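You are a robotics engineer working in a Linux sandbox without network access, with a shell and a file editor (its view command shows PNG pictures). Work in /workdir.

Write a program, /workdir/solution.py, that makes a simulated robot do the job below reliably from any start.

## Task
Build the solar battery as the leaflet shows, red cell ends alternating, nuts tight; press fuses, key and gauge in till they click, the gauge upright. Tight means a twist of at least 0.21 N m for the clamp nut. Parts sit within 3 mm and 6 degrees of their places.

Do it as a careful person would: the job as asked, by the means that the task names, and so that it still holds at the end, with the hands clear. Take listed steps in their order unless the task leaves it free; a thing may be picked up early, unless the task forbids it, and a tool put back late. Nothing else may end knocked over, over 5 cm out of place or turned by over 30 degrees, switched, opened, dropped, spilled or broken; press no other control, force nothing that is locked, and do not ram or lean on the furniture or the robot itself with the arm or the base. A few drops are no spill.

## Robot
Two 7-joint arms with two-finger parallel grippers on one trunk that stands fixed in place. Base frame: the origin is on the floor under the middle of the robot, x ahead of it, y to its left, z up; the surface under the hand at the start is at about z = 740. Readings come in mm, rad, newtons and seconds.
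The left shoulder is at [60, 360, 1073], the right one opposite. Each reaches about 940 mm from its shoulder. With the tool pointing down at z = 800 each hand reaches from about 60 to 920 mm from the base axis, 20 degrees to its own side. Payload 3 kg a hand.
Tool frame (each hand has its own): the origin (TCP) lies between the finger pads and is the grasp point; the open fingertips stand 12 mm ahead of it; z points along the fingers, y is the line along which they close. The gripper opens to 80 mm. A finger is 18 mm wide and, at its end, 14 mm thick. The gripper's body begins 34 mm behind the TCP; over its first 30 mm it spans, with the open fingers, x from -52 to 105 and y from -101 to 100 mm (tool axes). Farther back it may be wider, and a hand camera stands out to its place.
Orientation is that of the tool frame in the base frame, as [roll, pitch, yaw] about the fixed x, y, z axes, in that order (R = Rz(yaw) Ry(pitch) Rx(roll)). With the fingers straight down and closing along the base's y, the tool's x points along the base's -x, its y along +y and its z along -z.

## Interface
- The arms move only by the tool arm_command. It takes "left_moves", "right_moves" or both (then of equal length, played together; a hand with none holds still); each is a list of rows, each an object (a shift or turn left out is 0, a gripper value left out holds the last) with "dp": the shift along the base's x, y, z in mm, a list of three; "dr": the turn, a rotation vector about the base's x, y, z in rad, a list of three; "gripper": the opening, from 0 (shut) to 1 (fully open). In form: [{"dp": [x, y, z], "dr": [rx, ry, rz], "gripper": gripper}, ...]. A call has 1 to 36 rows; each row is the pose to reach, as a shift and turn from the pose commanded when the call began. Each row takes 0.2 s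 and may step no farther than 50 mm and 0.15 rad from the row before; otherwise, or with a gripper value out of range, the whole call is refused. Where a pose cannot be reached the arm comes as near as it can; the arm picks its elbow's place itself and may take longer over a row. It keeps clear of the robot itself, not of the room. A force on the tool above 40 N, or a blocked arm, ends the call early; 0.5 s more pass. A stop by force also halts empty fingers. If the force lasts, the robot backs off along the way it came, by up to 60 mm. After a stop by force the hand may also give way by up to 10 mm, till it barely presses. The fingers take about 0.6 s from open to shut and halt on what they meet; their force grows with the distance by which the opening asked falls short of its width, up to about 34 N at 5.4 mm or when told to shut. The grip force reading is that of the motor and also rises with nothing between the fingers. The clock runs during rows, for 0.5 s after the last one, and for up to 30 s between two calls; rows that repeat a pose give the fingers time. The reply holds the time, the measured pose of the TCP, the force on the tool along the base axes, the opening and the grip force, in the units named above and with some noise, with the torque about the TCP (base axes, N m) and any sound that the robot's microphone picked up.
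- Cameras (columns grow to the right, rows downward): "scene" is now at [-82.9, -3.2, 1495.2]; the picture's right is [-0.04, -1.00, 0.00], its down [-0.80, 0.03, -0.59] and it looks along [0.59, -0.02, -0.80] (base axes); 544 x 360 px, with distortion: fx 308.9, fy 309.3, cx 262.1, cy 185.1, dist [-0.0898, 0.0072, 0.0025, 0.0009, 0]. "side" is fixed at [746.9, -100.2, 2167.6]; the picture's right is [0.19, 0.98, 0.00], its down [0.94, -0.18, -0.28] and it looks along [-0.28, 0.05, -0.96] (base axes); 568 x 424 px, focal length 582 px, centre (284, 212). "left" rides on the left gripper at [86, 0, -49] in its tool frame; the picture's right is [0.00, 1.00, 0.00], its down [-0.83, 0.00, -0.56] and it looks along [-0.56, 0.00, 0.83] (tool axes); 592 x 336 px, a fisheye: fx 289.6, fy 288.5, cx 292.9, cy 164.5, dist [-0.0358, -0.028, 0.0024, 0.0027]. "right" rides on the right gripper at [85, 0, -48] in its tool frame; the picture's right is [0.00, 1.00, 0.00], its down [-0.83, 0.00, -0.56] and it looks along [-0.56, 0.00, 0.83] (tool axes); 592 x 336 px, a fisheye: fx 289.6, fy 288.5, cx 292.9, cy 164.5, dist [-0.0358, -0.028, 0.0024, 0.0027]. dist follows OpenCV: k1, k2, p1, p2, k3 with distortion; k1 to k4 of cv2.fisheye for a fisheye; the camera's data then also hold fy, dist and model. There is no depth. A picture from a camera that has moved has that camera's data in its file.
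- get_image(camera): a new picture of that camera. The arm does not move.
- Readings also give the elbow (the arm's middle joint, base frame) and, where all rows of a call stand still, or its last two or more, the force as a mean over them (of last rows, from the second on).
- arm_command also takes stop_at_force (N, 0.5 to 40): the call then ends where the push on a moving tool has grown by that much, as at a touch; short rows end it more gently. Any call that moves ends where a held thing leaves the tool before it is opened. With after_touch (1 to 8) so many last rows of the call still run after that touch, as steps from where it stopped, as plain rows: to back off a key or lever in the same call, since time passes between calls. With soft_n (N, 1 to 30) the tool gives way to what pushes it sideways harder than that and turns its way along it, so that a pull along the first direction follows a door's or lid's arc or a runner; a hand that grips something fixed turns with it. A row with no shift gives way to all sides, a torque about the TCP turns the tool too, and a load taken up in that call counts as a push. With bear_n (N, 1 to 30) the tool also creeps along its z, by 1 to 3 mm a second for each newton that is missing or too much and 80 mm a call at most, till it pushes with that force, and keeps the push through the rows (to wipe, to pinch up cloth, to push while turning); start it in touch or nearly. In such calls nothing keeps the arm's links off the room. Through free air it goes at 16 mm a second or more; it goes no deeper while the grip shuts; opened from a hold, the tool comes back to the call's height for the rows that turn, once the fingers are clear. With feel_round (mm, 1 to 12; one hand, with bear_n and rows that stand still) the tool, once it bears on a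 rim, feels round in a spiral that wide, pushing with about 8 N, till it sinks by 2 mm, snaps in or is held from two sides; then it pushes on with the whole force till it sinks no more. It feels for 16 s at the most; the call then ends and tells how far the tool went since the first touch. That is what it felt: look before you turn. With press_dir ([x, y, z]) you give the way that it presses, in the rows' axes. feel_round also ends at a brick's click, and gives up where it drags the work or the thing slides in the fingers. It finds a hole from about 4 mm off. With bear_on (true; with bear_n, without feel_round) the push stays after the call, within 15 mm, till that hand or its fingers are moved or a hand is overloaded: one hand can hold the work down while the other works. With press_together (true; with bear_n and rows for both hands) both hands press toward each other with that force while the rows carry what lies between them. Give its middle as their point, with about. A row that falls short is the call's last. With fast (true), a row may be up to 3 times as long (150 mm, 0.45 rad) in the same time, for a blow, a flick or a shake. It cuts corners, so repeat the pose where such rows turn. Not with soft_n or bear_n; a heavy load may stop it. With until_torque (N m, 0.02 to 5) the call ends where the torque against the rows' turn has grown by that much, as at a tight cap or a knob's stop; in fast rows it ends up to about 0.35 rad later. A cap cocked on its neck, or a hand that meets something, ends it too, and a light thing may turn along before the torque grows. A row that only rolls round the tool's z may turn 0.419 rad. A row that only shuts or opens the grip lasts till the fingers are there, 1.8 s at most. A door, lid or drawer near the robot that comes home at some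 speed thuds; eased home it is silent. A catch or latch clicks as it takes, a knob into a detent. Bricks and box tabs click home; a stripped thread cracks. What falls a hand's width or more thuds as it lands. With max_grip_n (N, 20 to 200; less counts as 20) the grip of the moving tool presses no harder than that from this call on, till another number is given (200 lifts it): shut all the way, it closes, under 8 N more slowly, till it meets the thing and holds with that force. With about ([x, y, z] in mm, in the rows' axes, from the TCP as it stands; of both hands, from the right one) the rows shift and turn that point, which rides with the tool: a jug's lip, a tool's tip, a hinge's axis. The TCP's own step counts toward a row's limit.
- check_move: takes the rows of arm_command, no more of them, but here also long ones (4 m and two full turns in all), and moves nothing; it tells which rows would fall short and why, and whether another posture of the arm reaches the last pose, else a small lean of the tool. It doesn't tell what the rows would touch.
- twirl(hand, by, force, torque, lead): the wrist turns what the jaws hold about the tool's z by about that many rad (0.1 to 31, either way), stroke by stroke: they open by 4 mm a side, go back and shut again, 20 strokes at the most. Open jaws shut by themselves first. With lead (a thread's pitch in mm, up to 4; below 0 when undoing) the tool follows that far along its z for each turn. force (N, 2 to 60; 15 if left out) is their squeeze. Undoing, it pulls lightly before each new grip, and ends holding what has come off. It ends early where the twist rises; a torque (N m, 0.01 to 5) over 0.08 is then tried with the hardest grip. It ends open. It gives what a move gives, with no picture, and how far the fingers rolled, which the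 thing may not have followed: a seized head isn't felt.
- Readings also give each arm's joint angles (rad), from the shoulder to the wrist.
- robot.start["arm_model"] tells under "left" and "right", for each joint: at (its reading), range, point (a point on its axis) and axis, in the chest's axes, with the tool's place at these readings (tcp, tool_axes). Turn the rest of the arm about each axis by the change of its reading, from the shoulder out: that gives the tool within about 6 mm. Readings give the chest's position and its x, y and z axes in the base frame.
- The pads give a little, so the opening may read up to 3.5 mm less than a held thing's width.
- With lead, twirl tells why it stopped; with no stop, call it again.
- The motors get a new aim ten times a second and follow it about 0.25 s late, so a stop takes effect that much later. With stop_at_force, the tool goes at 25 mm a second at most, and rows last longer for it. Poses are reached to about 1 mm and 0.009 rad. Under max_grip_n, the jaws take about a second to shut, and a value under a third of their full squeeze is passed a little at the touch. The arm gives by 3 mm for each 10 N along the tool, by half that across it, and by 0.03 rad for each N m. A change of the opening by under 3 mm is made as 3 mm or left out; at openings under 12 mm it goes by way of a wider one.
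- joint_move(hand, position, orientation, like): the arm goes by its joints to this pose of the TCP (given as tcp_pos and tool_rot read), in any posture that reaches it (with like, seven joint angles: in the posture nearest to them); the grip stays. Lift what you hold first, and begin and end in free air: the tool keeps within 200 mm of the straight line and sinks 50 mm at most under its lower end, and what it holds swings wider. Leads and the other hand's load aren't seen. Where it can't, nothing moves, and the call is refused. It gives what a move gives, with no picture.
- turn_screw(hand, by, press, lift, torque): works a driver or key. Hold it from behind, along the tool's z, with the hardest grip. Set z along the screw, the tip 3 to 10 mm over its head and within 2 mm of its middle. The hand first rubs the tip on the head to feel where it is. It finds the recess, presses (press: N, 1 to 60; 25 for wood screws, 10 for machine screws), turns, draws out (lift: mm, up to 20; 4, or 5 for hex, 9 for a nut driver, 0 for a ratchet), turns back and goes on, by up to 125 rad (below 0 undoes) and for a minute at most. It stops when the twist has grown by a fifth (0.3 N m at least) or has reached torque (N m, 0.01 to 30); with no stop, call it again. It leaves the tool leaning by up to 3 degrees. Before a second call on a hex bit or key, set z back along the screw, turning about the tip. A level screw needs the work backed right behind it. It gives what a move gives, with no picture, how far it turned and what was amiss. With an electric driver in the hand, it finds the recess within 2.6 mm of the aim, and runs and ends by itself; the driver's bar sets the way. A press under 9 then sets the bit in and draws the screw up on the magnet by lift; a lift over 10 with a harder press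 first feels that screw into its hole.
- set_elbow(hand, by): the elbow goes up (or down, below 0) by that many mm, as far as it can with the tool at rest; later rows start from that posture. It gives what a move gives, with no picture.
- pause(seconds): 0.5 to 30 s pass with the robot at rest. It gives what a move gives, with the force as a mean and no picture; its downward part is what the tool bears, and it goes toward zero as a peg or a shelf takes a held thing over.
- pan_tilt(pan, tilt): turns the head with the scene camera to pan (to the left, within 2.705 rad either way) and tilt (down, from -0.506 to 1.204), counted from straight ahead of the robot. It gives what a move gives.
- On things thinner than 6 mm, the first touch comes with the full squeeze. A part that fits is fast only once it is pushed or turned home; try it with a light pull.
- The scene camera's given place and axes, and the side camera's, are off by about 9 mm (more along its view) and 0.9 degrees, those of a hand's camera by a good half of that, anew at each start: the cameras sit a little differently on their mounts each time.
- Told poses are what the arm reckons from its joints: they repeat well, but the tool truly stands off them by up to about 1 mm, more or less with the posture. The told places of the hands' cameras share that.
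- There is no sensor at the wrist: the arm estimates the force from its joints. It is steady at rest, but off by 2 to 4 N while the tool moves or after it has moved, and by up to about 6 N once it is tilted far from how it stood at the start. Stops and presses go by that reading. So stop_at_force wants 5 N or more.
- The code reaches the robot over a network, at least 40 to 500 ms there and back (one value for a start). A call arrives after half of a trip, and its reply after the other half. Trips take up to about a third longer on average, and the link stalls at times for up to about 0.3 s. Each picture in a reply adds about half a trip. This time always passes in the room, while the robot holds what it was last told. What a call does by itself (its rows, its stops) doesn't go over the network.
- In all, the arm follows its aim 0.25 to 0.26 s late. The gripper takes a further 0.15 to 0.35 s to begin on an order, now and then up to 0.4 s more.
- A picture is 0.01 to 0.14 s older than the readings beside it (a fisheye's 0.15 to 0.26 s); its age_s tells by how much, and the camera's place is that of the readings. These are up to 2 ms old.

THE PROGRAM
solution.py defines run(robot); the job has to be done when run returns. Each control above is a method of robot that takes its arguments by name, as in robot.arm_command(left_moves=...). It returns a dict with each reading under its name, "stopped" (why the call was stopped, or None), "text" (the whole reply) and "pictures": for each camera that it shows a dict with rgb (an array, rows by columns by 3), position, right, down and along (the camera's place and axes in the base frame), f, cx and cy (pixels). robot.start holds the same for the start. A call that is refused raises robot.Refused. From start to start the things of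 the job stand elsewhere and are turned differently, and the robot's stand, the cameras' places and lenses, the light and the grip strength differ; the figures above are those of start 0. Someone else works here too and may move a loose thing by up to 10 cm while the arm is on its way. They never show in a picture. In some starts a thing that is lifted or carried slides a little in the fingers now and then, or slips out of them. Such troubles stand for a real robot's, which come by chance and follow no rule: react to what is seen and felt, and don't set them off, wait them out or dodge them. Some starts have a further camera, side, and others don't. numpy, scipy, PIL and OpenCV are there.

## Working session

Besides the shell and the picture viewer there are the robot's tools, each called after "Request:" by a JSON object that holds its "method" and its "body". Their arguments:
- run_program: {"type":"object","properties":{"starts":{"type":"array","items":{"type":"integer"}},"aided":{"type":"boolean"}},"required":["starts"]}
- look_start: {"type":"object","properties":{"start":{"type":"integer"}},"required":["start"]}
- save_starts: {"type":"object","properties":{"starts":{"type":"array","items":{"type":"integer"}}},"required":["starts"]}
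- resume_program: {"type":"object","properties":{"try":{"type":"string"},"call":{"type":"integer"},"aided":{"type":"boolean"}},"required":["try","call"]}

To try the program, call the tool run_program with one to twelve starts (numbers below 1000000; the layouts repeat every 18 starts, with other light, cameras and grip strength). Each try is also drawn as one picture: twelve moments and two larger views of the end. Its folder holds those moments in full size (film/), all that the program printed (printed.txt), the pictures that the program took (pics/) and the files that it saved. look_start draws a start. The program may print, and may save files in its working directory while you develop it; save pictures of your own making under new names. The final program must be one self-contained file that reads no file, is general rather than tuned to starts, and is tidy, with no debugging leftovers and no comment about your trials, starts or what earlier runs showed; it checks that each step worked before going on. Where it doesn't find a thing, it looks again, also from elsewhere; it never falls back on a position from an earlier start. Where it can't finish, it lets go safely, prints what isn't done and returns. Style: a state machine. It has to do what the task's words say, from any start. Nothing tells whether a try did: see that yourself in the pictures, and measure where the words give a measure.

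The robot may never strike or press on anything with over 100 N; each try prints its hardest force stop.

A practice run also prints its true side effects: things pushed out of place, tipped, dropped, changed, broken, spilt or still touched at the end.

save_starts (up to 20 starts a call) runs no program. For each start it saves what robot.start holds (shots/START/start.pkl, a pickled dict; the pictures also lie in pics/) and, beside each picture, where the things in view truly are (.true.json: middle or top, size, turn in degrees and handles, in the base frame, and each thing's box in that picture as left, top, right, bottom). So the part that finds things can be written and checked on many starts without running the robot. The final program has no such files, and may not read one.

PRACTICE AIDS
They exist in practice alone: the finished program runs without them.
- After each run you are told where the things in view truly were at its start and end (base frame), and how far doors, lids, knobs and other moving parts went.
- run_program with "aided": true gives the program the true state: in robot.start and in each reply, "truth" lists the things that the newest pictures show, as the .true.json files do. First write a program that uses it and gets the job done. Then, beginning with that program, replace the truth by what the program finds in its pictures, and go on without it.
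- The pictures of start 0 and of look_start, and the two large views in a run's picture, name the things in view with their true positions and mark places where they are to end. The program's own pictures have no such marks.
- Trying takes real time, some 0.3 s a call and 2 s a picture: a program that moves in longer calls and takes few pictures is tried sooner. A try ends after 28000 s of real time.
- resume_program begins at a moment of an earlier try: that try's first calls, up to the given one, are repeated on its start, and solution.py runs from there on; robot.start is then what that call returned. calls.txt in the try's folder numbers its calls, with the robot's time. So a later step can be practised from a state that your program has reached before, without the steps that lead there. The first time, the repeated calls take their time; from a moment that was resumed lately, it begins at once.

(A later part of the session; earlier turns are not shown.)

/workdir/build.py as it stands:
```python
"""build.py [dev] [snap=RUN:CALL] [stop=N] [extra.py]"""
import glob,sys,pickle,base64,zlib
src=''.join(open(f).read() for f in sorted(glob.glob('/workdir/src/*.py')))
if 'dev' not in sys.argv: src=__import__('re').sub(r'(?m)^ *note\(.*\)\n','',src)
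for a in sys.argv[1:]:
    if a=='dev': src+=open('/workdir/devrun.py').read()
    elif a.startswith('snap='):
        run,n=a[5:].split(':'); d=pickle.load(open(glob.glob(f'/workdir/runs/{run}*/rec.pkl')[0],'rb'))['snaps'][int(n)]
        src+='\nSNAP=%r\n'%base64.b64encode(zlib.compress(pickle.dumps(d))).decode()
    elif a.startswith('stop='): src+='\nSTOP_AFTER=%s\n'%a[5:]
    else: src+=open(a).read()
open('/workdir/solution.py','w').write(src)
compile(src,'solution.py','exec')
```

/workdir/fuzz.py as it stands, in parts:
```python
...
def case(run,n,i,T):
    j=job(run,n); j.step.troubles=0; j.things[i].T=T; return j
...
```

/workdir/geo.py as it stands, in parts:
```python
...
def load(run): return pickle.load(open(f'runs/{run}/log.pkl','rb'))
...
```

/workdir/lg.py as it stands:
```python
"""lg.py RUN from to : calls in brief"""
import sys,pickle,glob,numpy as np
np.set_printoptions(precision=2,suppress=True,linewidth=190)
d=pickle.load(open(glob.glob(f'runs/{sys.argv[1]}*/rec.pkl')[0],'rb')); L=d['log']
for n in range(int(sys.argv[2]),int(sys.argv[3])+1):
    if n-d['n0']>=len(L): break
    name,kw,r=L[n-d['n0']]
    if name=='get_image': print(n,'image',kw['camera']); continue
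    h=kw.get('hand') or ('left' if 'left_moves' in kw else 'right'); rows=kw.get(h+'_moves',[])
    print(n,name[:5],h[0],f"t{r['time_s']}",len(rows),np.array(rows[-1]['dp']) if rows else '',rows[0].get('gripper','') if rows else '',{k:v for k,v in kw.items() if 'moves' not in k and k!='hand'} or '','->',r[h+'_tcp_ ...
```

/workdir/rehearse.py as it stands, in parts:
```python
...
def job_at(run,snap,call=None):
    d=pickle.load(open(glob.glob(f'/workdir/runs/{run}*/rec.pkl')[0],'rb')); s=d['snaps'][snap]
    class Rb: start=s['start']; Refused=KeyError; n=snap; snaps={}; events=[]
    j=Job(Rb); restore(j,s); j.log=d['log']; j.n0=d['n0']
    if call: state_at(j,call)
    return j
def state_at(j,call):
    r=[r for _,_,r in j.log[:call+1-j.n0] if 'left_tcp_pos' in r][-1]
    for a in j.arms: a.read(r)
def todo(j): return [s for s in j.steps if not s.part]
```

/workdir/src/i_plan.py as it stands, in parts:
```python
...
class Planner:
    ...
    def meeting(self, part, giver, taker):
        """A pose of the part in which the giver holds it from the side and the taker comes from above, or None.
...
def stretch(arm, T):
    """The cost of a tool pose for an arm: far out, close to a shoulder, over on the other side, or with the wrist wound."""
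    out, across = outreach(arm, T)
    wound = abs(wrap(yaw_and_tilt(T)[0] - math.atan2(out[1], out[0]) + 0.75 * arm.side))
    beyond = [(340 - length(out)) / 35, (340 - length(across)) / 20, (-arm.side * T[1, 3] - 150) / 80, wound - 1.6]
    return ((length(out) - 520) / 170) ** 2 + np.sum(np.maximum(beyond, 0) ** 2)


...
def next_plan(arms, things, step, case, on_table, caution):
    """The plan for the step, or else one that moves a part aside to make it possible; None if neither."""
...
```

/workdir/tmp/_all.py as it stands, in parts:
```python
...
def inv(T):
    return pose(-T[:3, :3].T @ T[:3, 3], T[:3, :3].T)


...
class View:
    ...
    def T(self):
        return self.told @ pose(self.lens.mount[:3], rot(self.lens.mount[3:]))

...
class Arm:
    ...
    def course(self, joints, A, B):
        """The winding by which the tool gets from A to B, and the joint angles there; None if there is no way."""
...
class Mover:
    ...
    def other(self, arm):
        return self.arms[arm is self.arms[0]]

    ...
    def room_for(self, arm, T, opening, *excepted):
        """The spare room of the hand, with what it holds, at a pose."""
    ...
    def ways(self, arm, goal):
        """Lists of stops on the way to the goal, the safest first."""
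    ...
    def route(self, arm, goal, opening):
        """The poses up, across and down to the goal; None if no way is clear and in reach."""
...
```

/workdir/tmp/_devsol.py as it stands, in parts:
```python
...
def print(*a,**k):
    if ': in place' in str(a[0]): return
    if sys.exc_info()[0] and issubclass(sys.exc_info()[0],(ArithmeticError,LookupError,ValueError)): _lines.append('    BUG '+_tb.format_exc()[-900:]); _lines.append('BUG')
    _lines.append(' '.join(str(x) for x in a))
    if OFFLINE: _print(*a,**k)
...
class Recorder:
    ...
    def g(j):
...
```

```bash
cd /workdir; cat src/h_motion.py; cat src/e_arm.py
```

```text
# ---------------------------------------------------------------- moving and looking

CRUISE_Z = TABLE_Z + 180
ELBOW_ROOM, FARTHEST_ASIDE = 370.0, 760.0


def camera_pose(target, distance, yaw, lean):
    """The tool pose whose camera looks at the target, leaning that far from straight down."""
    axes = rot(Z * yaw) @ rot(Y * (CAMERA_PITCH - lean)) @ DOWN
    return pose(target - axes @ (distance * CAMERA_AXIS + CAMERA_PLACE), axes)


class Mover:
    """Both arms amid the known things."""

    def __init__(self, robot):
        self.robot = robot
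        self.arms = [Arm(robot, "right"), Arm(robot, "left")]
        self.case, self.things = None, []

    def other(self, arm):
        return self.arms[arm is self.arms[0]]

    def around(self, *excepted):
        """The things that stand somewhere, but for these."""
        held = [arm.held for arm in self.arms]
        return [thing for thing in self.things if thing not in excepted and thing not in held]

    def room_for(self, arm, T, opening, *excepted):
        """The spare room of the hand, with what it holds, at a pose."""
        things, other = self.around(*excepted), self.other(arm)
        least = clearance(T, opening, things)
        if arm.held:
            carried = Thing(arm.held.shape, T @ arm.in_hand)
            least = min([least] + [things_gap(carried, thing) for thing in things])
        if length(T[:3, 3] - other.T[:3, 3]) < 550:
            least = min(least, hands_clearance(T, opening, other.T, other.opening))
        return least

    def admits(self, arm, T, opening):
        return stretch(arm, T) < 20 and self.room_for(arm, T, opening) >= 0

    def cruising(self, arm, T, extra):
        """The pose raised, if need be, till the hand and what it holds pass over all but the leaflet."""
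        low = hand_points(T, arm.opening)[:, 2].min()
        if arm.held:
            low = min(low, foot_of(Thing(arm.held.shape, T @ arm.in_hand)))
        return shifted(T, Z * max(0.0, CRUISE_Z + extra - low))

    def ways(self, arm, goal):
        """Lists of stops on the way to the goal, the safest first."""
        for extra in (0, 50, 120):
            over_here, over_there = self.cruising(arm, arm.T, extra), self.cruising(arm, goal, extra)
            yield [over_here, over_there, goal]
            yield [over_here, shifted(over_here, -X * (70 + extra)), shifted(over_there, -X * (70 + extra)), over_there, goal]
            level = pose([450, (arm.T[1, 3] + goal[1, 3]) / 2, max(1000, over_here[2, 3], over_there[2, 3])], DOWN)
            yield [over_here, level, over_there, goal]
        yield from ([over_there, goal], [over_here, goal], [level, over_there, goal], [over_here, level, goal], [level, goal])

    def route(self, arm, goal, opening):
        """The poses up, across and down to the goal; None if no way is clear and in reach."""
        needed = min(12, self.room_for(arm, arm.T, arm.opening), self.room_for(arm, goal, opening)) - 2
        for stops in self.ways(arm, goal) if self.admits(arm, goal, opening) else ():
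            poses, joints, at = [], arm.joints, arm.T
            for stop in stops:
                course = arm.course(joints, at, stop)
                if course is None:
                    break
                if not np.allclose(stop, at):
                    poses += between(at, stop, course[0])
                    if stop is not goal and length(stop[:3, 3] - at[:3, 3]) > 60:
                        poses.append(stop)
                joints, at = course[1], stop
            else:
                if wrist_clearance(arm, joints, self.around()) >= 0 and all(
                        self.room_for(arm, T, opening if T[2, 3] > arm.T[2, 3] else arm.opening) >= needed for T in poses):
                    return poses or [goal]
        return None

    def reach(self, arm, goals, opening=None):
        """Goes to the first of the goals to which there is a way, if need be from the ready posture. Tells whether it did."""
        width = arm.opening if opening is None else opening
        for afresh in (False, True):
            if afresh:
                goals = [goal for goal in goals if self.admits(arm, goal, width) and arm.course(*arm.ready, goal)]
                if goals:
                    self.get_ready(arm)
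            if poses := next(filter(None, (self.route(arm, goal, width) for goal in goals)), None):
                arm.travel(poses, opening)
                return True
        return False

    def get_ready(self, arm):
        """Brings the arm to the pose and posture from which the planner reckons."""
        joints, T = arm.ready
        arm.travel(self.route(arm, T, arm.opening) or between(arm.T, self.cruising(arm, arm.T, 130)))
        if np.abs(joints - arm.joints).max() > 0.3:
            arm.take_posture(joints, T)

    def go(self, arm, goals, opening=None):
        """Like reach, once the other arm is out of the way."""
        other = self.other(arm)
        farthest = max(other.side * T[1, 3] for T in (arm.T, goals[0]))
        if not other.held and other.side * other.T[1, 3] < min(farthest + ELBOW_ROOM, FARTHEST_ASIDE) - 5:
            self.park(other, max(farthest, other.side * self.case.T[1, 3] + 120))
        self.straighten(arm)
        return self.reach(arm, goals, opening)

    def straighten(self, arm):
        """The elbow creeps round as the arm works; this brings it back, with the empty hand well clear of all."""
        if not arm.held and arm.usual_posture() is not None:
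            high = self.cruising(arm, arm.T, 50)
            if self.room_for(arm, high, arm.opening) >= FAR and arm.follow(arm.joints, [high]) is not None:
                arm.line(high)
                if (joints := arm.usual_posture()) is not None:
                    arm.take_posture(joints, arm.T)

    def park(self, arm, farthest):
        """Takes the arm aside, so that the other one can come that far over to its side."""
        aside = arm.side * np.clip(farthest + ELBOW_ROOM, 330, FARTHEST_ASIDE)
        places = itertools.product((420, 520), (1080, 1000), (0, -0.8 * arm.side))
        if not self.reach(arm, [pose([x, aside, z], rot(Z * yaw) @ DOWN) for x, z, yaw in places]):
            raise Trouble(f"the {arm.name} arm finds no way aside")
        self.straighten(arm)

    def look(self, arm):
        """A view from the hand's camera. Its place is reckoned from the tool's, so that the two agree."""
        picture = self.robot.get_image(camera=arm.name)["pictures"][arm.name]
        return View(dict(picture, position=apply(arm.T, CAMERA_PLACE)), arm.lens, [(a.T, a.opening) for a in self.arms])

    def look_at(self, arm, target, distance, yaws, leans):
        """A view of the target from the first pose that can be had, or None."""
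        goals = [camera_pose(target, distance, yaw, lean) for yaw in yaws for lean in leans]
        return self.look(arm) if self.go(arm, goals) else None


# ---------------------------------------------------------------- an arm

ROW_SHIFT, ROW_TURN, MOST_ROWS = 45.0, 0.135, 36
WRIST_RADIUS, GIVE = 62.0, 0.33


def yaw_and_tilt(T):
    """A tool's orientation as a turn about the vertical from DOWN, followed by a tilt."""
    tilt = swing(-Z, T[:3, 2])
    return heading(rot(-tilt) @ T[:3, :3] @ DOWN), tilt


def between(A, B, winding=0, shift=ROW_SHIFT, turn=ROW_TURN):
    """Evenly spaced tool poses after A up to B; winding adds full turns about the vertical."""
    (yaw_a, tilt_a), (yaw_b, tilt_b) = yaw_and_tilt(A), yaw_and_tilt(B)
    yaw, way = wrap(yaw_b - yaw_a) + 2 * PI * winding, B[:3, 3] - A[:3, 3]
    lean = max(length(tilt_a), length(tilt_b))
    swept = math.hypot(yaw, length(tilt_b - tilt_a)) * (1 + 0.25 * lean)
    n = max(1, math.ceil(length(way) / shift), math.ceil(swept / turn))
    return [pose(A[:3, 3] + way * t, rot(tilt_a + (tilt_b - tilt_a) * t) @ rot(Z * (yaw_a + yaw * t)) @ DOWN)
            for t in np.arange(1, n + 1) / n]


class Arm:
    def __init__(self, robot, name):
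        self.robot, self.name, self.side = robot, name, 1 if name == "left" else -1
        model = robot.start["arm_model"][name]
        chest = pose(robot.start["chest position"], np.array(robot.start["chest axes"]).T)
        self.zero, self.limits = np.array(model["at"]), np.array(model["range"])
        self.pivots, self.axes = apply(chest, model["point"]), unit(model["axis"]) @ chest[:3, :3].T
        self.home = chest @ pose(model["tcp"], np.array(model["tool_axes"]).T)
        self.lens = Lens()
        self.held = self.grip = self.in_hand = None
        self.clicks = 0
        self.read(robot.start)
        ready = pose([460, 360 * self.side, 1075], DOWN)
        course = self.course(self.joints, self.T, ready)
        self.ready = (course[1], ready) if course else (self.joints, self.T)

    def read(self, reply):
        own = {key[len(self.name) + 1:]: value for key, value in reply.items() if key.startswith(self.name + "_")}
        self.T = pose(own["tcp_pos"], Rotation.from_euler("xyz", own["tool_rot"]).as_matrix())
        self.joints, self.opening = np.array(own["joint angles"]), own["grip_width"]
        self.force, self.torque = np.array(own["contact_force"]), np.array(own["torque"])
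        self.text = reply["text"]
        self.clicks += any(line.startswith("heard") and ("snap" in line or "click" in line) for line in self.text.split("\n"))
        if self.held:
            self.held.T = self.T @ self.in_hand

    def chain(self, joints):
        """The tool's pose at these joint angles, a point on each joint's axis, and the axes."""
        R, at, pivots, axes = np.eye(3), np.zeros(3), [], []
        for pivot, axis, turn in zip(self.pivots, self.axes, joints - self.zero):
            pivots.append(R @ pivot + at)
            axes.append(R @ axis)
            R = R @ rot(axis * turn)
            at = pivots[-1] - R @ pivot
        return pose(at, R) @ self.home, np.array(pivots), np.array(axes)

    def wrist(self, joints):
        """The middles of balls that hold the wrist and the near half of the forearm, which bulges toward the other arm."""
        T, pivots, axes = self.chain(joints)
        crank = np.linspace(pivots[5], apply(T, -Z * 215), 3)
        forearm = np.linspace(pivots[5], (pivots[5] + pivots[3]) / 2, 5)
        return np.vstack([crank, forearm + 45 * axes[5], forearm - 45 * axes[5], forearm[:3] - 85 * self.side * axes[5]])

    def follow(self, joints, poses):
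        """The joint angles after moving through the poses, or None if one is out of comfortable reach."""
        spare = np.array([0.15, 0.15, 0.15, 0.08, 0.15, 0.1, 0.25])
        low, high = np.minimum(self.limits[:, 0] + spare, joints), np.maximum(self.limits[:, 1] - spare, joints)
        low[3] = min(0.6, joints[3])
        for goal in poses:
            for _ in range(8):
                T, pivots, axes = self.chain(joints)
                error = np.r_[(goal[:3, 3] - T[:3, 3]) / 300, cv2.Rodrigues(goal[:3, :3] @ T[:3, :3].T)[0][:, 0]]
                if length(error) < 0.01:
                    break
                jacobian = np.hstack([np.cross(axes, T[:3, 3] - pivots) / 300, axes]).T
                step = jacobian.T @ np.linalg.solve(jacobian @ jacobian.T + 0.002 * np.eye(6), error)
                joints = np.clip(joints + step, low, high)
            else:
                return None
        return joints

    def course(self, joints, A, B):
        """The winding by which the tool gets from A to B, and the joint angles there; None if there is no way."""
        turn = wrap(yaw_and_tilt(B)[0] - yaw_and_tilt(A)[0])
        for winding in (0, -int(np.sign(turn))):
            wrist = joints[6] + self.side * (turn + 2 * PI * winding)
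            if self.limits[6, 0] - 1.5 < wrist < self.limits[6, 1] + 1.5:
                there = self.follow(joints, between(A, B, winding, 150, 0.5))
                if there is not None:
                    return winding, there
        return None

    def play(self, poses, opening=None, **options):
        """Moves through the poses. Returns why the robot stopped early, or None."""
        while poses:
            turns = np.cumsum([length(rotvec(b @ inv(a))) for a, b in zip([self.T] + poses, poses)])
            n = min(MOST_ROWS, int(np.searchsorted(turns, 3.0)))
            rows = [{"dp": (T[:3, 3] - self.T[:3, 3]).tolist(), "dr": rotvec(T @ inv(self.T)).tolist()} for T in poses[:n]]
            if opening is not None:
                rows[0]["gripper"] = float(np.clip(opening / FULL_OPENING, 0, 1))
            reply = self.robot.arm_command(**{self.name + "_moves": rows}, **options)
            self.read(reply)
            if reply["stopped"] or "out of reach" in self.text:
                return reply["stopped"] or "out of reach"
            if "leant on" in self.text and rows[-1]["dp"][2] < -1:
                return "it leant on something"
            poses = poses[n:] and between(self.T, poses[n]) + poses[n + 1:]
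        return None

    def travel(self, poses, opening=None):
        """Moves through free air and comes to rest."""
        stopped = self.play(poses + poses[-1:], opening)
        if stopped or length(self.T[:3, 3] - poses[-1][:3, 3]) > 12:
            raise Trouble(f"the {self.name} arm was stopped: {stopped or 'it fell short'}")

    def line(self, goal, opening=None, shift=ROW_SHIFT):
        self.travel(between(self.T, goal, shift=shift), opening)

    def usual_posture(self):
        """The joint angles that the planner expects at the tool's pose, if the arm has drifted away from them."""
        course = self.course(*self.ready, self.T)
        return course[1] if course and np.abs(course[1] - self.joints).max() > 0.35 else None

    def take_posture(self, joints, T):
        """Goes by the joints to a pose, in the posture nearest to these angles, if the robot allows it."""
        orientation = Rotation.from_matrix(T[:3, :3]).as_euler("xyz")
        with suppress(self.robot.Refused):
            self.read(self.robot.joint_move(hand=self.name, position=T[:3, 3].tolist(),
                                            orientation=orientation.tolist(), like=joints.tolist()))

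    def unwound(self, spare):
        """The tool's pose, rolled as far as it takes to have the last joint that far from its ends."""
        roll = np.clip(self.joints[6], self.limits[6, 0] + spare, self.limits[6, 1] - spare) - self.joints[6]
        return turned(self.T, self.chain(self.joints)[2][6] * roll, self.T[:3, 3])

    def fingers(self, opening):
        """Opens or shuts the fingers and waits for them."""
        self.play([self.T] * 3, opening)

    def let_go(self, opening):
        self.held = self.grip = None
        self.fingers(opening)

    def touch(self, goal, force, step):
        """Goes slowly to a goal, or till it touches something. Tells whether it did."""
        return bool(self.play(between(self.T, goal, shift=step) + [goal], stop_at_force=force))

    def press(self, force, rows=6, **options):
        """Pushes straight down with a force, and eases off again."""
        self.play([self.T] * rows, bear_n=force, press_dir=[0, 0, -1], **options)
        self.play([shifted(self.T, Z * GIVE * max(0.0, self.force[2] - 2))] * 2)

    def twirl(self, by, torque):
        """Screws down what stands between the fingers. Tells whether the torque was reached."""
        reply = self.robot.twirl(hand=self.name, by=by, force=20, torque=torque, lead=PITCH)
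        self.read(reply)
        return "torque asked" in (reply["stopped"] or "")

    def wring(self, by):
        """Grips as hard as it can and screws down by a further angle."""
        self.fingers(0)
        self.play([turned(self.T, -Z * turn, self.T[:3, 3]) for turn in [*fenced(0, by, 0.04), by]])

    def has_lost(self):
        """Whether the fingers have closed over the place of what they held."""
        return self.opening < (4 if self.grip.rough else self.grip.width - 5)
```

```bash
cd /workdir; for s in 150 141 152 135 144 139; do echo "== $s"; grep -n -B4 -A3 "no way to\|not where it was" runs/044_start$s/log.txt | cut -c1-200 | grep -v "    case"; done
```

```text
== 150
205-    sight 419 [ 0.1 -0.3 -0.7] [-0.1  0.2  0.2] 0.88 
206-    sight 421 [-0.3 -0.2 -0.1] [-0.4  0.3 -0. ] 0.8 
207-    sight 424 [-0.1 -0.1 -0.1] [-0.   0.1 -0. ] 0.66 
208-    in hand 426 [-0.  -0.2 -0. ] roll 0.0 0.34 -0.03 
209:cell: there is no way to the meeting place
210-    in hand 430 [-0.1 -0.4 -0. ] roll 0.0 0.54 -0.17 
212-    FOUND cell [442. 280. 765.] up [-1.    0.03  0.01] 0.82
== 141
52-    check [ 0.31 -0.13  1.04] [-0.8  0.5  0. ] 0.82 
53-@150 yellow fuse at [ 371. -402.  745.] right w29 p[-12.  -0.  11.] z[0.9  0.   0.43] to [ 392. -288.  744.] yaw 0.8 cpu 46
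54-    sight 152 [0.4 0.6 0.4] [ 0.   0.  -0.3] 0.81 
55-    sight 154 [0. 0. 0.] [0. 0. 0.] 0.34 NOT
56:yellow fuse: the yellow fuse is not where it was
58-    FOUND yellow fuse [ 272. -408.  744.] up [-1.  0. -0.] 0.76
59-@161 yellow fuse at [ 272. -408.  744.] right w32 p[-12.   2.  16.] z[ 0.83 -0.14  0.55] rough to [ 392. -288.  744.] yaw 0.5 cpu 51
--
106-    check [-0.04 -0.82 -0.1 ] [ 0.   0.1 -0.6] 0.66 
107-@263 gauge at [ 286. -302.  753.] left w38 p[-1.  0. 30.] z[ 0.3   0.   -0.96] to [ 440. -149.  758.] yaw 0.0 cpu 60
108-    sight 266 [0. 0. 0.] [0. 0. 0.] 0.44 NOT
109:gauge: the gauge is not where it was
111-    FOUND gauge [ 288. -299.  751.] up [ 0.01 -0.    1.  ] 0.76
112-@282 gauge at [ 288. -299.  753.] left w38 p[-1.  0. 30.] z[ 0.3   0.   -0.96] to [ 440. -149.  758.] yaw 0.0 cpu 64
== 152
7-    sight 50 [ 0.2 -0.1  0.2] [-0.  -0.1 -0. ] 0.82 
8-    in hand 52 [-0.1  0.  -0. ] roll 0.0 0.78 -0.39 
9-    in hand 56 [0.  0.3 0. ] roll 0.0 0.22 0.1 
10-    sight 58 [0. 0. 0.] [0. 0. 0.] 0.14 NOT
11:red fuse: the red fuse is not where it was
12-    in hand 61 [ 2.1 -0.3  4.6] roll 0.0 0.2 0.47 SLID
14-    FOUND red fuse [ 619. -120.  744.] up [-1.   -0.   -0.01] 0.88
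--
100-    check [ 0.02 -0.55  0.02] [ 0.2 -0.  -0.8] 0.7 
101-@256 gauge at [ 326. -209.  753.] right w38 p[-0. -0. 30.] z[ 0.11  0.11 -0.99] to [490.  50. 757.] yaw -2.4 cpu 58
102-    sight 261 [0.2 0.1 0.1] [ 0.1 -0.1  0. ] 0.85 
103-    sight 263 [0. 0. 0.] [0. 0. 0.] 0.33 NOT
104:gauge: the gauge is not where it was
106-    FOUND gauge [ 365. -125.  753.] up [-0. -0.  1.] 0.76
107-@274 gauge at [ 365. -125.  753.] left w38 p[ 0.  0. 28.] z[ 0.  0. -1.] to [490.  50. 757.] yaw 0.8 cpu 61
== 135
25-    check [ 0.13  0.17 -0.05] [ 0.2 -2.4 -0. ] 0.81 
26-@82 blue fuse at [ 478. -338.  744.] right w29 p[-10.   0.  12.] z[0.99 0.   0.15] > w9 p[ 0.  0. 30.] z[ 0.  0. -1.] to [441.  51. 760.] yaw -1.6 cpu 41
27-    sight 84 [-1.   0.1  0.5] [-0.  -0.2 -0.1] 0.84 
28-    sight 86 [0. 0. 0.] [0. 0. 0.] 0.37 NOT
29:blue fuse: the blue fuse is not where it was
31-    FOUND blue fuse [ 493. -391.  744.] up [-1. -0.  0.] 0.84
32-@94 blue fuse at [ 493. -391.  744.] right w29 p[-11.   0.  17.] z[0.96 0.   0.3 ] > w9 p[ 0.  0. 30.] z[ 0.  0. -1.] to [441.  51. 760.] yaw -1.6 cpu 44
== 144
2-    calibration 7 0.79 0.76
3-@42 red fuse at [ 583. -472.  744.] right w29 p[-11.   0.  14.] z[0.96 0.   0.3 ] > w9 p[ 0. -1. 33.] z[ 0.    0.43 -0.9 ] to [440.  98. 760.] yaw -1.6 cpu 30
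4-    sight 44 [ 0.2  0.2 -1. ] [ 0.1  0.1 -0. ] 0.87 
5-    sight 46 [0. 0. 0.] [0. 0. 0.] 0.39 NOT
6:red fuse: the red fuse is not where it was
8-    FOUND red fuse [ 509. -449.  744.] up [-1.  0. -0.] 0.85
9-@53 red fuse at [ 509. -449.  744.] right w29 p[-11.   0.  11.] z[0.96 0.   0.3 ] > w9 p[-0.  1. 33.] z[ 0.   -0.43 -0.9 ] to [440.  98. 760.] yaw -1.6 cpu 33
== 139
22-    check [ 0.42 -0.41 -0.31] [ 0.2 -1.6  0.1] 0.89 
23-@80 blue fuse at [ 633. -222.  744.] right w29 p[-10.   0.  12.] z[0.99 0.   0.15] > w9 p[ 0.  0. 30.] z[ 0.  0. -1.] to [440.  52. 760.] yaw -1.6 cpu 32
24-    sight 83 [-0.4 -0.3  0.3] [-0.   0.  -0.1] 0.84 
25-    sight 85 [0. 0. 0.] [0. 0. 0.] 0.37 NOT
26:blue fuse: the blue fuse is not where it was
28-    FOUND blue fuse [ 654. -277.  744.] up [-1.  0. -0.] 0.85
29-@94 blue fuse at [ 654. -277.  744.] right w29 p[-11.   0.  17.] z[0.96 0.   0.3 ] > w9 p[ 0.  0. 30.] z[ 0.  0. -1.] to [440.  52. 760.] yaw -1.6 cpu 35
--
172-    check [-0.25 -0.55 -0.22] [-0.8 -0.4  0.1] 0.86 
173-@389 insulating plate at [367. 281. 769.] right w8 p[-19.   0.  37.] z[0.99 0.   0.15] > w58 p[ 0.  0. 69.] z[ 0.   -0.15 -0.99] to [520. -44. 748.] yaw -1.6 cpu 74
174-    sight 392 [0. 0. 0.] [0. 0. 0.] 0.16 NOT
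175:insulating plate: the insulating plate is not where it was
177-    FOUND insulating plate [375. 275. 786.] up [-0.93  0.    0.37] 0.7
178-@400 insulating plate at [375. 275. 786.] left w8 p[-21.   0.  38.] z[ 0.9   0.   -0.43] > w8 p[19.  0. 70.] z[-0.3  -0.   -0.96] to [520. -44. 748.] yaw 0.0 cpu 79
179-    sight 402 [0. 0. 0.] [0. 0. 0.] 0.45 NOT
180:insulating plate: the insulating plate is not where it was
182-    FOUND insulating plate [375. 275. 785.] up [-0.93 -0.01  0.37] 0.69
183-@409 insulating plate at [375. 275. 785.] left w8 p[-21.   0.  38.] z[ 0.9  -0.   -0.43] > w8 p[19.  0. 71.] z[-0.43 -0.   -0.9 ] to [520. -44. 748.] yaw -3.1 cpu 83
--
244-    FOUND cell [821. 419. 753.] up [-0.  1.  0.] 0.78
245-@550 cell at [821. 419. 754.] left w52 p[ 0.  3. 52.] z[ 0. -1.  0.] > w52 p[ 0. -0. 97.] z[ 0.    0.15 -0.99] to [520.  22. 748.] yaw 1.6 cpu 121
246-    sight 552 [0. 0. 0.] [0. 0. 0.] 0.28 NOT
247:cell: the cell is not where it was
249-    FOUND cell [854. 408. 754.] up [0. 1. 0.] 0.78
250-@559 cell at [854. 408. 754.] left w52 p[ 0.  5. 51.] z[ 0.   -0.96  0.3 ] > w52 p[ 0. -1. 98.] z[ 0.    0.3  -0.96] to [520.  22. 748.] yaw 1.6 cpu 127
```

```bash
cd /workdir; sed -n '198,232p' runs/044_start150/log.txt | cut -c1-220; echo; sed -n '1,20p' runs/044_start152/log.txt | cut -c1-220; echo; sed -n '160,300p' runs/044_start139/log.txt | cut -c1-220 | grep -v "^    sight.*[0-9] $\|^    in hand\|^    case"
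```

```text
    sight 405 [-0.1  0.2  0.3] [0.1 0.3 0. ] 0.79 
    in hand 407 [-0.1  0.4 -0. ] roll 0.0 0.82 -0.17 
      [408] arm_command: stopped in row 5 (right hand): the held thing left the tool
cell: the right arm was stopped: stopped in row 5 (right hand): the held thing left the tool; the commanded pose is now the measured one
    case [-0.65  0.13  0.86] 0.67 882
    FOUND cell [312. 219. 766.] up [-1. -0.  0.] 0.79
@416 cell at [312. 219. 766.] left w27 p[-11.   0.  51.] z[0.96 0.   0.3 ] > w52 p[ 0. -0. 97.] z[ 0.    0.15 -0.99] to [570. -66. 748.] yaw 1.6 cpu 80
    sight 419 [ 0.1 -0.3 -0.7] [-0.1  0.2  0.2] 0.88 
    sight 421 [-0.3 -0.2 -0.1] [-0.4  0.3 -0. ] 0.8 
    sight 424 [-0.1 -0.1 -0.1] [-0.   0.1 -0. ] 0.66 
    in hand 426 [-0.  -0.2 -0. ] roll 0.0 0.34 -0.03 
cell: there is no way to the meeting place
    in hand 430 [-0.1 -0.4 -0. ] roll 0.0 0.54 -0.17 
    case [-0.23  0.29  0.51] 0.67 950
    FOUND cell [442. 280. 765.] up [-1.    0.03  0.01] 0.82
@444 cell at [442. 280. 767.] left w27 p[-10.   0.  52.] z[0.99 0.   0.15] > w52 p[ 0.  0. 97.] z[ 0.   -0.15 -0.99] to [570. -66. 748.] yaw 1.6 cpu 92
    sight 448 [ 1.  -0.9 -2.4] [-0.   0.8  0.2] 0.85 
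    sight 450 [-0.5  0.2  1.3] [-0.2  0.5 -0.1] 0.84 
    sight 453 [ 0.4 -0.8 -0.1] [-0.5  0.5 -0. ] 0.85 
    in hand 455 [0.1 0.3 0. ] roll 0.0 0.71 -0.16 
      [456] arm_command: stopped in row 5 (left hand): the held thing left the tool
cell: the left arm was stopped: stopped in row 5 (left hand): the held thing left the tool; the commanded pose is now the measured one
    case [-0.21  0.13  0.44] 0.65 969
    FOUND cell [467. 300. 753.] up [-0. -1. -0.] 0.7
@464 cell at [467. 300. 754.] left w52 p[ 0. -3. 52.] z[0. 1. 0.] > w52 p[ 0. -1. 98.] z[ 0.    0.3  -0.96] to [570. -66. 748.] yaw 1.6 cpu 103
    sight 466 [ 0.7 -0.7 -1.3] [ 0.6  0.4 -0.1] 0.77 
    sight 468 [-0.2  0.3  0.7] [ 0.3  0.2 -0. ] 0.73 
    sight 471 [ 0.2 -0.2  0.4] [-0.5 -0.3  0. ] 0.77 
    in hand 473 [-0.2  0.3 -0. ] roll 0.0 0.65 -0.16 
    in hand 476 [-0.  -0.2 -0. ] roll 0.0 0.63 -0.11 
    sight 478 [-0.7  0.5 -2.8] [-0.2 -0.1 -0.2] 0.87 
    sight 480 [ 0.1 -0.1 -0. ] [-0.1 -0.1  0. ] 0.88 
    sight 483 [ 0.1 -0.   0.4] [ 0.1 -0.  -0.1] 0.87 
    in hand 487 [ 0.   0.3 -0. ] roll 0.0 0.84 -0.15 
    in hand 490 [-0.1 -0.1 -0. ] roll 0.0 0.84 -0.14 

    calibration 7 0.78 0.77
    calibration 6 0.81 0.79
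    FOUND cell [638. 536. 798.] up [-0.  0.  1.] 0.8
@42 red fuse at [ 449. -290.  744.] right w29 p[-11.   0.  14.] z[0.96 0.   0.3 ] > w9 p[ 0. -1. 33.] z[ 0.    0.43 -0.9 ] to [490. 248. 759.] yaw -1.6 cpu 36
    sight 45 [-0.7 -0.3 -1.5] [-0.  -0.1  0.2] 0.87 
    sight 47 [0.6 0.1 1.2] [-0.1 -0.1 -0.5] 0.82 
    sight 50 [ 0.2 -0.1  0.2] [-0.  -0.1 -0. ] 0.82 
    in hand 52 [-0.1  0.  -0. ] roll 0.0 0.78 -0.39 
    in hand 56 [0.  0.3 0. ] roll 0.0 0.22 0.1 
    sight 58 [0. 0. 0.] [0. 0. 0.] 0.14 NOT
red fuse: the red fuse is not where it was
    in hand 61 [ 2.1 -0.3  4.6] roll 0.0 0.2 0.47 SLID
    case [ 0.55 -0.78  0.41] 0.74 815
    FOUND red fuse [ 619. -120.  744.] up [-1.   -0.   -0.01] 0.88
@76 red fuse at [ 619. -120.  745.] right w29 p[-11.   0.  11.] z[0.96 0.   0.3 ] > w9 p[-0.  1. 33.] z[ 0.   -0.43 -0.9 ] to [490. 248. 759.] yaw -1.6 cpu 41
    sight 80 [-0.3  0.1 -0.3] [-0.  -0.2  0.1] 0.86 
    sight 82 [-0.1 -0.2  0.1] [ 0.  -0.4  0.3] 0.82 
    sight 85 [-0.2  0.   0.3] [-0.4 -0.1 -0.5] 0.71 
    in hand 87 [-0.2  0.3 -0. ] roll 0.0 0.63 -0.5 
    in hand 90 [0.2 0.1 0. ] roll 0.0 0.72 -0.03 

@369 insulating plate at [347. 311. 783.] left w58 p[ 0. -1. 70.] z[ 0.    0.3  -0.96] to [520.   0. 748.] yaw -1.6 cpu 72
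    sunk [ 0.27 -0.67 -0.31] [0.2 1.7 2.3]
    check [-0.25 -0.55 -0.22] [-0.8 -0.4  0.1] 0.86 
@389 insulating plate at [367. 281. 769.] right w8 p[-19.   0.  37.] z[0.99 0.   0.15] > w58 p[ 0.  0. 69.] z[ 0.   -0.15 -0.99] to [520. -44. 748.] yaw -1.6 cpu 74
    sight 392 [0. 0. 0.] [0. 0. 0.] 0.16 NOT
insulating plate: the insulating plate is not where it was
    FOUND insulating plate [375. 275. 786.] up [-0.93  0.    0.37] 0.7
@400 insulating plate at [375. 275. 786.] left w8 p[-21.   0.  38.] z[ 0.9   0.   -0.43] > w8 p[19.  0. 70.] z[-0.3  -0.   -0.96] to [520. -44. 748.] yaw 0.0 cpu 79
    sight 402 [0. 0. 0.] [0. 0. 0.] 0.45 NOT
insulating plate: the insulating plate is not where it was
    FOUND insulating plate [375. 275. 785.] up [-0.93 -0.01  0.37] 0.69
@409 insulating plate at [375. 275. 785.] left w8 p[-21.   0.  38.] z[ 0.9  -0.   -0.43] > w8 p[19.  0. 71.] z[-0.43 -0.   -0.9 ] to [520. -44. 748.] yaw -3.1 cpu 83
    follow [ 0.37 -0.06 -0.17 -0.   -0.   -0.  ] [0.74, 0.2, 0.74]
    sunk [-0.71  0.17 29.81] [-0.8 -0.3  0.2]
      [452] arm_command: the right went: [-0.4, -0.7, -30.6] | stopped in row 3 (right hand): it sank and bears again, or is held from two sides
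    felt [-0.91 -0.23 -0.89] [-2.4  1.9  0.8]
    follow [ 0.28 -0.14 -0.16 -0.    0.    0.  ] [0.8, 0.21, 0.8]
    check [ 0.35 -0.19  0.19] [-0.3  0.5  0.1] 0.88 
@464 cell at [500. 355. 799.] left w52 p[ 0.  0. 96.] z[ 0.  0. -1.] to [520.  66. 748.] yaw -1.6 cpu 94
    sunk [0.   0.1  0.19] [ 1.4  0.4 -0.9]
    check [-0.6  -0.23  0.25] [-0.7 -0.1 -0.1] 0.79 
@485 cell at [559. 222. 799.] left w52 p[-0.  1. 98.] z[ 0.   -0.3  -0.96] to [520.  22. 748.] yaw -1.6 cpu 97
      [496] arm_command: heard: thud | stopped in row 7 (left hand): the held thing left the tool
cell: the left arm was stopped: stopped in row 7 (left hand): the held thing left the tool; the commanded pose is now the measured one
    FOUND cell [616. 169. 753.] up [ 0. -1. -0.] 0.67
@505 cell at [643. 363. 799.] left w52 p[-0.  1. 99.] z[ 0.   -0.43 -0.9 ] to [520.  22. 748.] yaw -1.6 cpu 110
      [518] arm_command: stopped in row 4 (left hand): the held thing left the tool
cell: the left arm was stopped: stopped in row 4 (left hand): the held thing left the tool; the commanded pose is now the measured one
    FOUND cell [644. 363. 799.] up [ 0. -0.  1.] 0.76
@528 cell at [616. 169. 754.] left w52 p[ 0. -4. 52.] z[0.   0.99 0.15] > w52 p[ 0.  0. 96.] z[ 0.  0. -1.] to [520.  22. 748.] yaw 1.6 cpu 116
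      [541] arm_command: stopped in row 32 (left hand): the held thing left the tool
cell: the left arm was stopped: stopped in row 32 (left hand): the held thing left the tool; the commanded pose is now the measured one
    FOUND cell [821. 419. 753.] up [-0.  1.  0.] 0.78
@550 cell at [821. 419. 754.] left w52 p[ 0.  3. 52.] z[ 0. -1.  0.] > w52 p[ 0. -0. 97.] z[ 0.    0.15 -0.99] to [520.  22. 748.] yaw 1.6 cpu 121
    sight 552 [0. 0. 0.] [0. 0. 0.] 0.28 NOT
cell: the cell is not where it was
    FOUND cell [854. 408. 754.] up [0. 1. 0.] 0.78
@559 cell at [854. 408. 754.] left w52 p[ 0.  5. 51.] z[ 0.   -0.96  0.3 ] > w52 p[ 0. -1. 98.] z[ 0.    0.3  -0.96] to [520.  22. 748.] yaw 1.6 cpu 127
    follow [-0.19  0.15 -0.04  0.   -0.    0.  ] [0.67, 0.17, 0.42, 0.12]
    sunk [ 0.52  0.21 -0.38] [-1.   0.7 -0.4]
    check [ 0.63 -0.43  0.32] [ 0.1 -0.5 -0.1] 0.79 
@602 cell at [644. 363. 799.] left w52 p[ 0. -0. 97.] z[ 0.    0.15 -0.99] to [520. -22. 748.] yaw -1.6 cpu 133
    sunk [ 0.22 -0.48 -0.53] [ 0.9  1.  -0.7]
    check [0.26 1.23 0.23] [ 1.2 -0.5  0.5] 0.71 
@624 cell at [376. 405. 799.] left w52 p[-0.  0. 97.] z[ 0.   -0.15 -0.99] to [480. 280. 740.] yaw -0.0 cpu 135
      [634] arm_command: stopped in row 6 (left hand): the held thing left the tool
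cell: the left arm was stopped: stopped in row 6 (left hand): the held thing left the tool; the commanded pose is now the measured one
    FOUND cell [415. 539. 754.] up [ 0. -1.  0.] 0.68
@641 cell at [415. 539. 754.] left w52 p[ 0. -3. 52.] z[0. 1. 0.] > w52 p[ 0.  0. 96.] z[ 0.  0. -1.] to [520. -66. 748.] yaw 1.6 cpu 144
```

```bash
cd /workdir; python3 lg.py 044_start150 424 434 | cut -c1-200; cat mksnap.py; cat rehearse.py | head -70; cat t78.py
```

```text
424 image left
425 arm_c l t901.4 3 [0. 0. 0.] 0.0  -> [318.0, 222.8, 777.3]  F [0.9, -0.4, 0.4] w 26.8 34.8 
426 image left
427 arm_c l t904.4 6 [  0.   0. 110.]   -> [317.9, 222.9, 887.6]  F [-2.2, -1.5, -4.5] w 26.8 35.2 
428 arm_c l t910.8 26 [142.1 137.1 187.4]   -> [460.2, 359.7, 1074.4]  F [0.0, -0.9, -1.5] w 26.8 35.3 
429 arm_c l t914.9 12 [ -25.44  -74.12 -226.11]   -> [435.3, 286.6, 849.4]  F [0.6, -0.8, -1.6] w 26.8 34.7 
430 image left
431 arm_c l t917.3 3 [ -0.28  -0.68 -41.13]   -> [434.8, 285.6, 807.4]  F [-0.2, -2.1, -1.5] w 26.8 35.0 
432 arm_c l t919.5 6 [  0.22   0.32 -21.13]  {'stop_at_force': 6} -> [435.1, 285.6, 785.9]  F [0.3, -2.2, -3.2] w 26.8 35.0 
433 arm_c l t922.4 11 [ -0.08   0.32 -13.63]  {'stop_at_force': 6} -> [435.4, 285.3, 777.7]  F [0.1, -1.9, -0.4] w 26.8 34.9 stopped in row 10 (l
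434 arm_c l t924.2 3 [0. 0. 0.] 0.5625  -> [434.7, 285.4, 777.6]  F [0.4, -2.3, 0.3] w 44.8 0.1 
"""snapshot for a try without a record: mk(RUN, start, call, done steps, moved={name:(x,y,yaw)})"""
from dev import *
import dev; dev.note=lambda *a:None
def mk(run,k,call,done,moved={}):
    R=Plain(run); j=resurvey(R); start=pickle.load(open(f'shots/{k}/start.pkl','rb')); start.pop('pictures')
    for s in j.steps[:done]:
        s.part=next(t for t in j.things if t.shape is s.shape and not t.fitted); s.part.T=j.case.T@s.place; s.part.fitted=True
    for name,(x,y,yaw) in moved.items():
        t=next(t for t in j.things if t.shape.name==name and not t.fitted); t.T=pose([x,y,TABLE_Z],rot(Z*np.radians(yaw)))
    for t in [t for t in j.things if t.shape is j.steps[done].shape and not t.fitted][:1]: j.things.remove(t)
    j.step=j.steps[done]; j.discover([R.view(n) for n in R.ns[-6:]])
    print([(t.shape.name,t.middle.round(),round(t.quality,2)) for t in j.things if t.shape in (j.step.shape,LEAFLET,CASE) and not t.fitted],j.missing())
    class Rb: pass
    Rb.start=start; arms=[Arm(Rb,'right'),Arm(Rb,'left')]
    snap=dict(n=call,start=start,things=[(t.shape.name,t.T,t.fitted) for t in j.things],steps=[(j.things.index(s.part) if s.part else None,0) for s in j.steps],lost=[],on_table=np.packbits(j.on_table),
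        arms=[dict(mount=R.L[a.name].mount,greens=list(R.L[a.name].greens),ready=a.ready) for a in arms])
    pickle.dump(dict(log=[('start',{},start)],snaps={call:snap},n0=0,events=[]),open(R.dir+'/rec.pkl','wb'))
"""job_at(RUN, snap_call, call): the Job as it was (things from the snapshot, arms from the log)"""
import sys,types,pickle,glob,os
os.system('cd /workdir; cp solution.py tmp/_keep.py; python3 build.py dev; cp solution.py tmp/_devsol.py; cp tmp/_keep.py solution.py')
mod=types.ModuleType('solution'); sys.modules['solution']=mod; G=mod.__dict__
exec(compile(open('/workdir/tmp/_devsol.py').read(),'/workdir/tmp/_devsol.py','exec'),G); G['OFFLINE']=True; globals().update({k:v for k,v in G.items() if not k.startswith('__')})
def job_at(run,snap,call=None):
    d=pickle.load(open(glob.glob(f'/workdir/runs/{run}*/rec.pkl')[0],'rb')); s=d['snaps'][snap]
    class Rb: start=s['start']; Refused=KeyError; n=snap; snaps={}; events=[]
    j=Job(Rb); restore(j,s); j.log=d['log']; j.n0=d['n0']
    if call: state_at(j,call)
    return j
def state_at(j,call):
    r=[r for _,_,r in j.log[:call+1-j.n0] if 'left_tcp_pos' in r][-1]
    for a in j.arms: a.read(r)
def todo(j): return [s for s in j.steps if not s.part]
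"""meeting places on all layouts"""
from fuzz import *
for run in RUNS[int(sys.argv[1])::2]:
    j=job(run,min(snaps(run))); out=[]; t0=time.process_time()
    for j.step in [s for s in j.steps if not s.part][:5]:
        last=[]; r=chain(j,last.append)
        if r[-1]!='fit': out.append('FAIL '+j.step.shape.name); break
        for p in last:
            if p.meeting is None: out.append('-'); continue
            g,t=p.holds; G=p.meeting@g.grip.T; T=p.meeting@t.grip.T; q=g.arm.course(*g.arm.ready,G)[1]
            out.append(f"{g.arm.name[0]}{apply(inv(j.case.T),p.meeting[:3,3])[:2].round().astype(int).tolist()} b{math.atan2(G[1,2],G[0,2]):.1f} up{G[2,2]:.1f} s{stretch(g.arm,G):.1f},{stretch(t.arm,T):.1f} q4 {q[3]:.1f}")
        p=last[-1]; p.part.T,p.part.fitted,j.step.part=p.target,True,p.part
    print(int(run.split('start')[1])%18,j.case.T[:2,3].round(),' | '.join(out),round(time.process_time()-t0),flush=True)
```

```bash
cd /workdir; export OMP_NUM_THREADS=1 OPENBLAS_NUM_THREADS=1; cp -r src old/src_run044; cat > t79.py <<'E'
from rehearse import *
d=pickle.load(open('runs/044_start150/rec.pkl','rb')); print(sorted(d['snaps'])[-20:])
j=job_at('044_start150',416)
j.step=todo(j)[0]
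p=next_plan(j.arms,j.things,j.step,j.case,j.on_table,0); first,second=p.holds
print(p.part.T[:3,3].round(),p.meeting[:3,3].round(),(p.meeting@first.grip.T).round(2), j.case.T[:3,3])
for call in (427,428):
    state_at(j,call); g=first.arm; g.held=p.part; g.grip=first.grip; g.in_hand=inv(first.grip.T); p.part.T=g.T@g.in_hand
    goal=p.meeting@inv(g.in_hand); o=j.other(g)
    print(call,'other',o.T[:3,3].round(),'joints',g.joints.round(2),'stretch',stretch(g,goal),'room',j.room_for(g,goal,g.opening),'course ready',g.course(*g.ready,goal) is not None)
    for stops in j.ways(g,goal):
        joints,at=g.joints,g.T; ok=[]
        for s in stops:
            c=g.course(joints,at,s); ok.append(c is not None)
            if c is None: break
            joints,at=c[1],s
        print('  ',ok,joints.round(2))
    print(j.route(g,goal,g.opening) is not None)
E
python3 t79.py 2>&1 | tail -50
```

```text
[337, 357, 377, 397, 409, 416, 437, 444, 458, 464, 506, 526, 546, 565, 585, 607, 629, 651, 681, 712]
[361. 252. 766.] [ 460.  100. 1024.] [[   0.11    0.93    0.35  456.41]
 [  -0.28    0.36   -0.89  109.99]
 [  -0.96    0.      0.3  1074.85]
 [   0.      0.      0.      1.  ]] [570.1   -0.27 739.75]
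427 other [ 420. -490. 1080.] joints [ 1.1  -0.44 -0.85  2.95 -0.11  0.69 -2.11] stretch 1.204944627044846 room 20.0 course ready True
   [True, False] [ 0.98 -0.67 -0.7   2.89 -0.18  0.96 -1.99]
   [True, False] [ 0.98 -0.67 -0.7   2.89 -0.18  0.96 -1.99]
   [True, True, False] [ 0.54 -0.34 -0.08  2.42 -0.03  1.06  0.48]
   [True, False] [ 0.96 -0.77 -0.63  2.82 -0.16  1.13 -1.95]
   [True, False] [ 0.96 -0.77 -0.63  2.82 -0.16  1.13 -1.95]
   [True, True, False] [ 0.5  -0.35 -0.04  2.4  -0.02  1.1   0.47]
   [True, False] [ 0.97 -0.85 -0.56  2.7  -0.13  1.34 -1.9 ]
   [True, False] [ 0.97 -0.85 -0.56  2.7  -0.13  1.34 -1.9 ]
   [True, True, False] [ 0.46 -0.39  0.    2.25  0.    1.28  0.46]
   [False] [ 1.1  -0.44 -0.85  2.95 -0.11  0.69 -2.11]
   [True, False] [ 0.97 -0.85 -0.56  2.7  -0.13  1.34 -1.9 ]
   [True, False] [ 0.55 -0.39 -0.08  2.25 -0.03  1.28  0.49]
   [True, True, False] [ 0.46 -0.39  0.    2.25  0.    1.28  0.46]
   [True, False] [ 0.55 -0.39 -0.08  2.25 -0.03  1.28  0.49]
False
428 other [ 420. -490. 1080.] joints [ 0.27 -0.47 -0.25  2.52 -0.13  1.07  0.1 ] stretch 1.204944627044846 room 20.0 course ready True
   [True, False] [ 0.27 -0.47 -0.25  2.52 -0.13  1.07  0.1 ]
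   [True, True, False] [ 0.24 -0.72 -0.22  2.71 -0.16  1.15  0.14]
   [True, True, False] [ 0.39 -0.42 -0.07  2.5  -0.03  1.07  0.34]
   [True, False] [ 0.27 -0.47 -0.25  2.52 -0.13  1.07  0.1 ]
   [True, True, False] [ 0.23 -0.93 -0.2   2.82 -0.17  1.24  0.15]
   [True, True, False] [ 0.39 -0.44 -0.07  2.47 -0.03  1.1   0.34]
   [True, False] [ 0.27 -0.49 -0.24  2.5  -0.13  1.12  0.11]
   [True, True, False] [ 0.2  -1.24 -0.15  2.9  -0.14  1.47  0.16]
   [True, True, False] [ 0.38 -0.47 -0.06  2.32 -0.03  1.29  0.33]
   [False] [ 0.27 -0.47 -0.25  2.52 -0.13  1.07  0.1 ]
   [True, False] [ 0.27 -0.49 -0.24  2.5  -0.13  1.12  0.11]
   [True, False] [ 0.38 -0.47 -0.06  2.32 -0.03  1.29  0.34]
   [True, True, False] [ 0.38 -0.47 -0.06  2.32 -0.03  1.29  0.33]
   [True, False] [ 0.38 -0.47 -0.06  2.32 -0.03  1.29  0.34]
False
```

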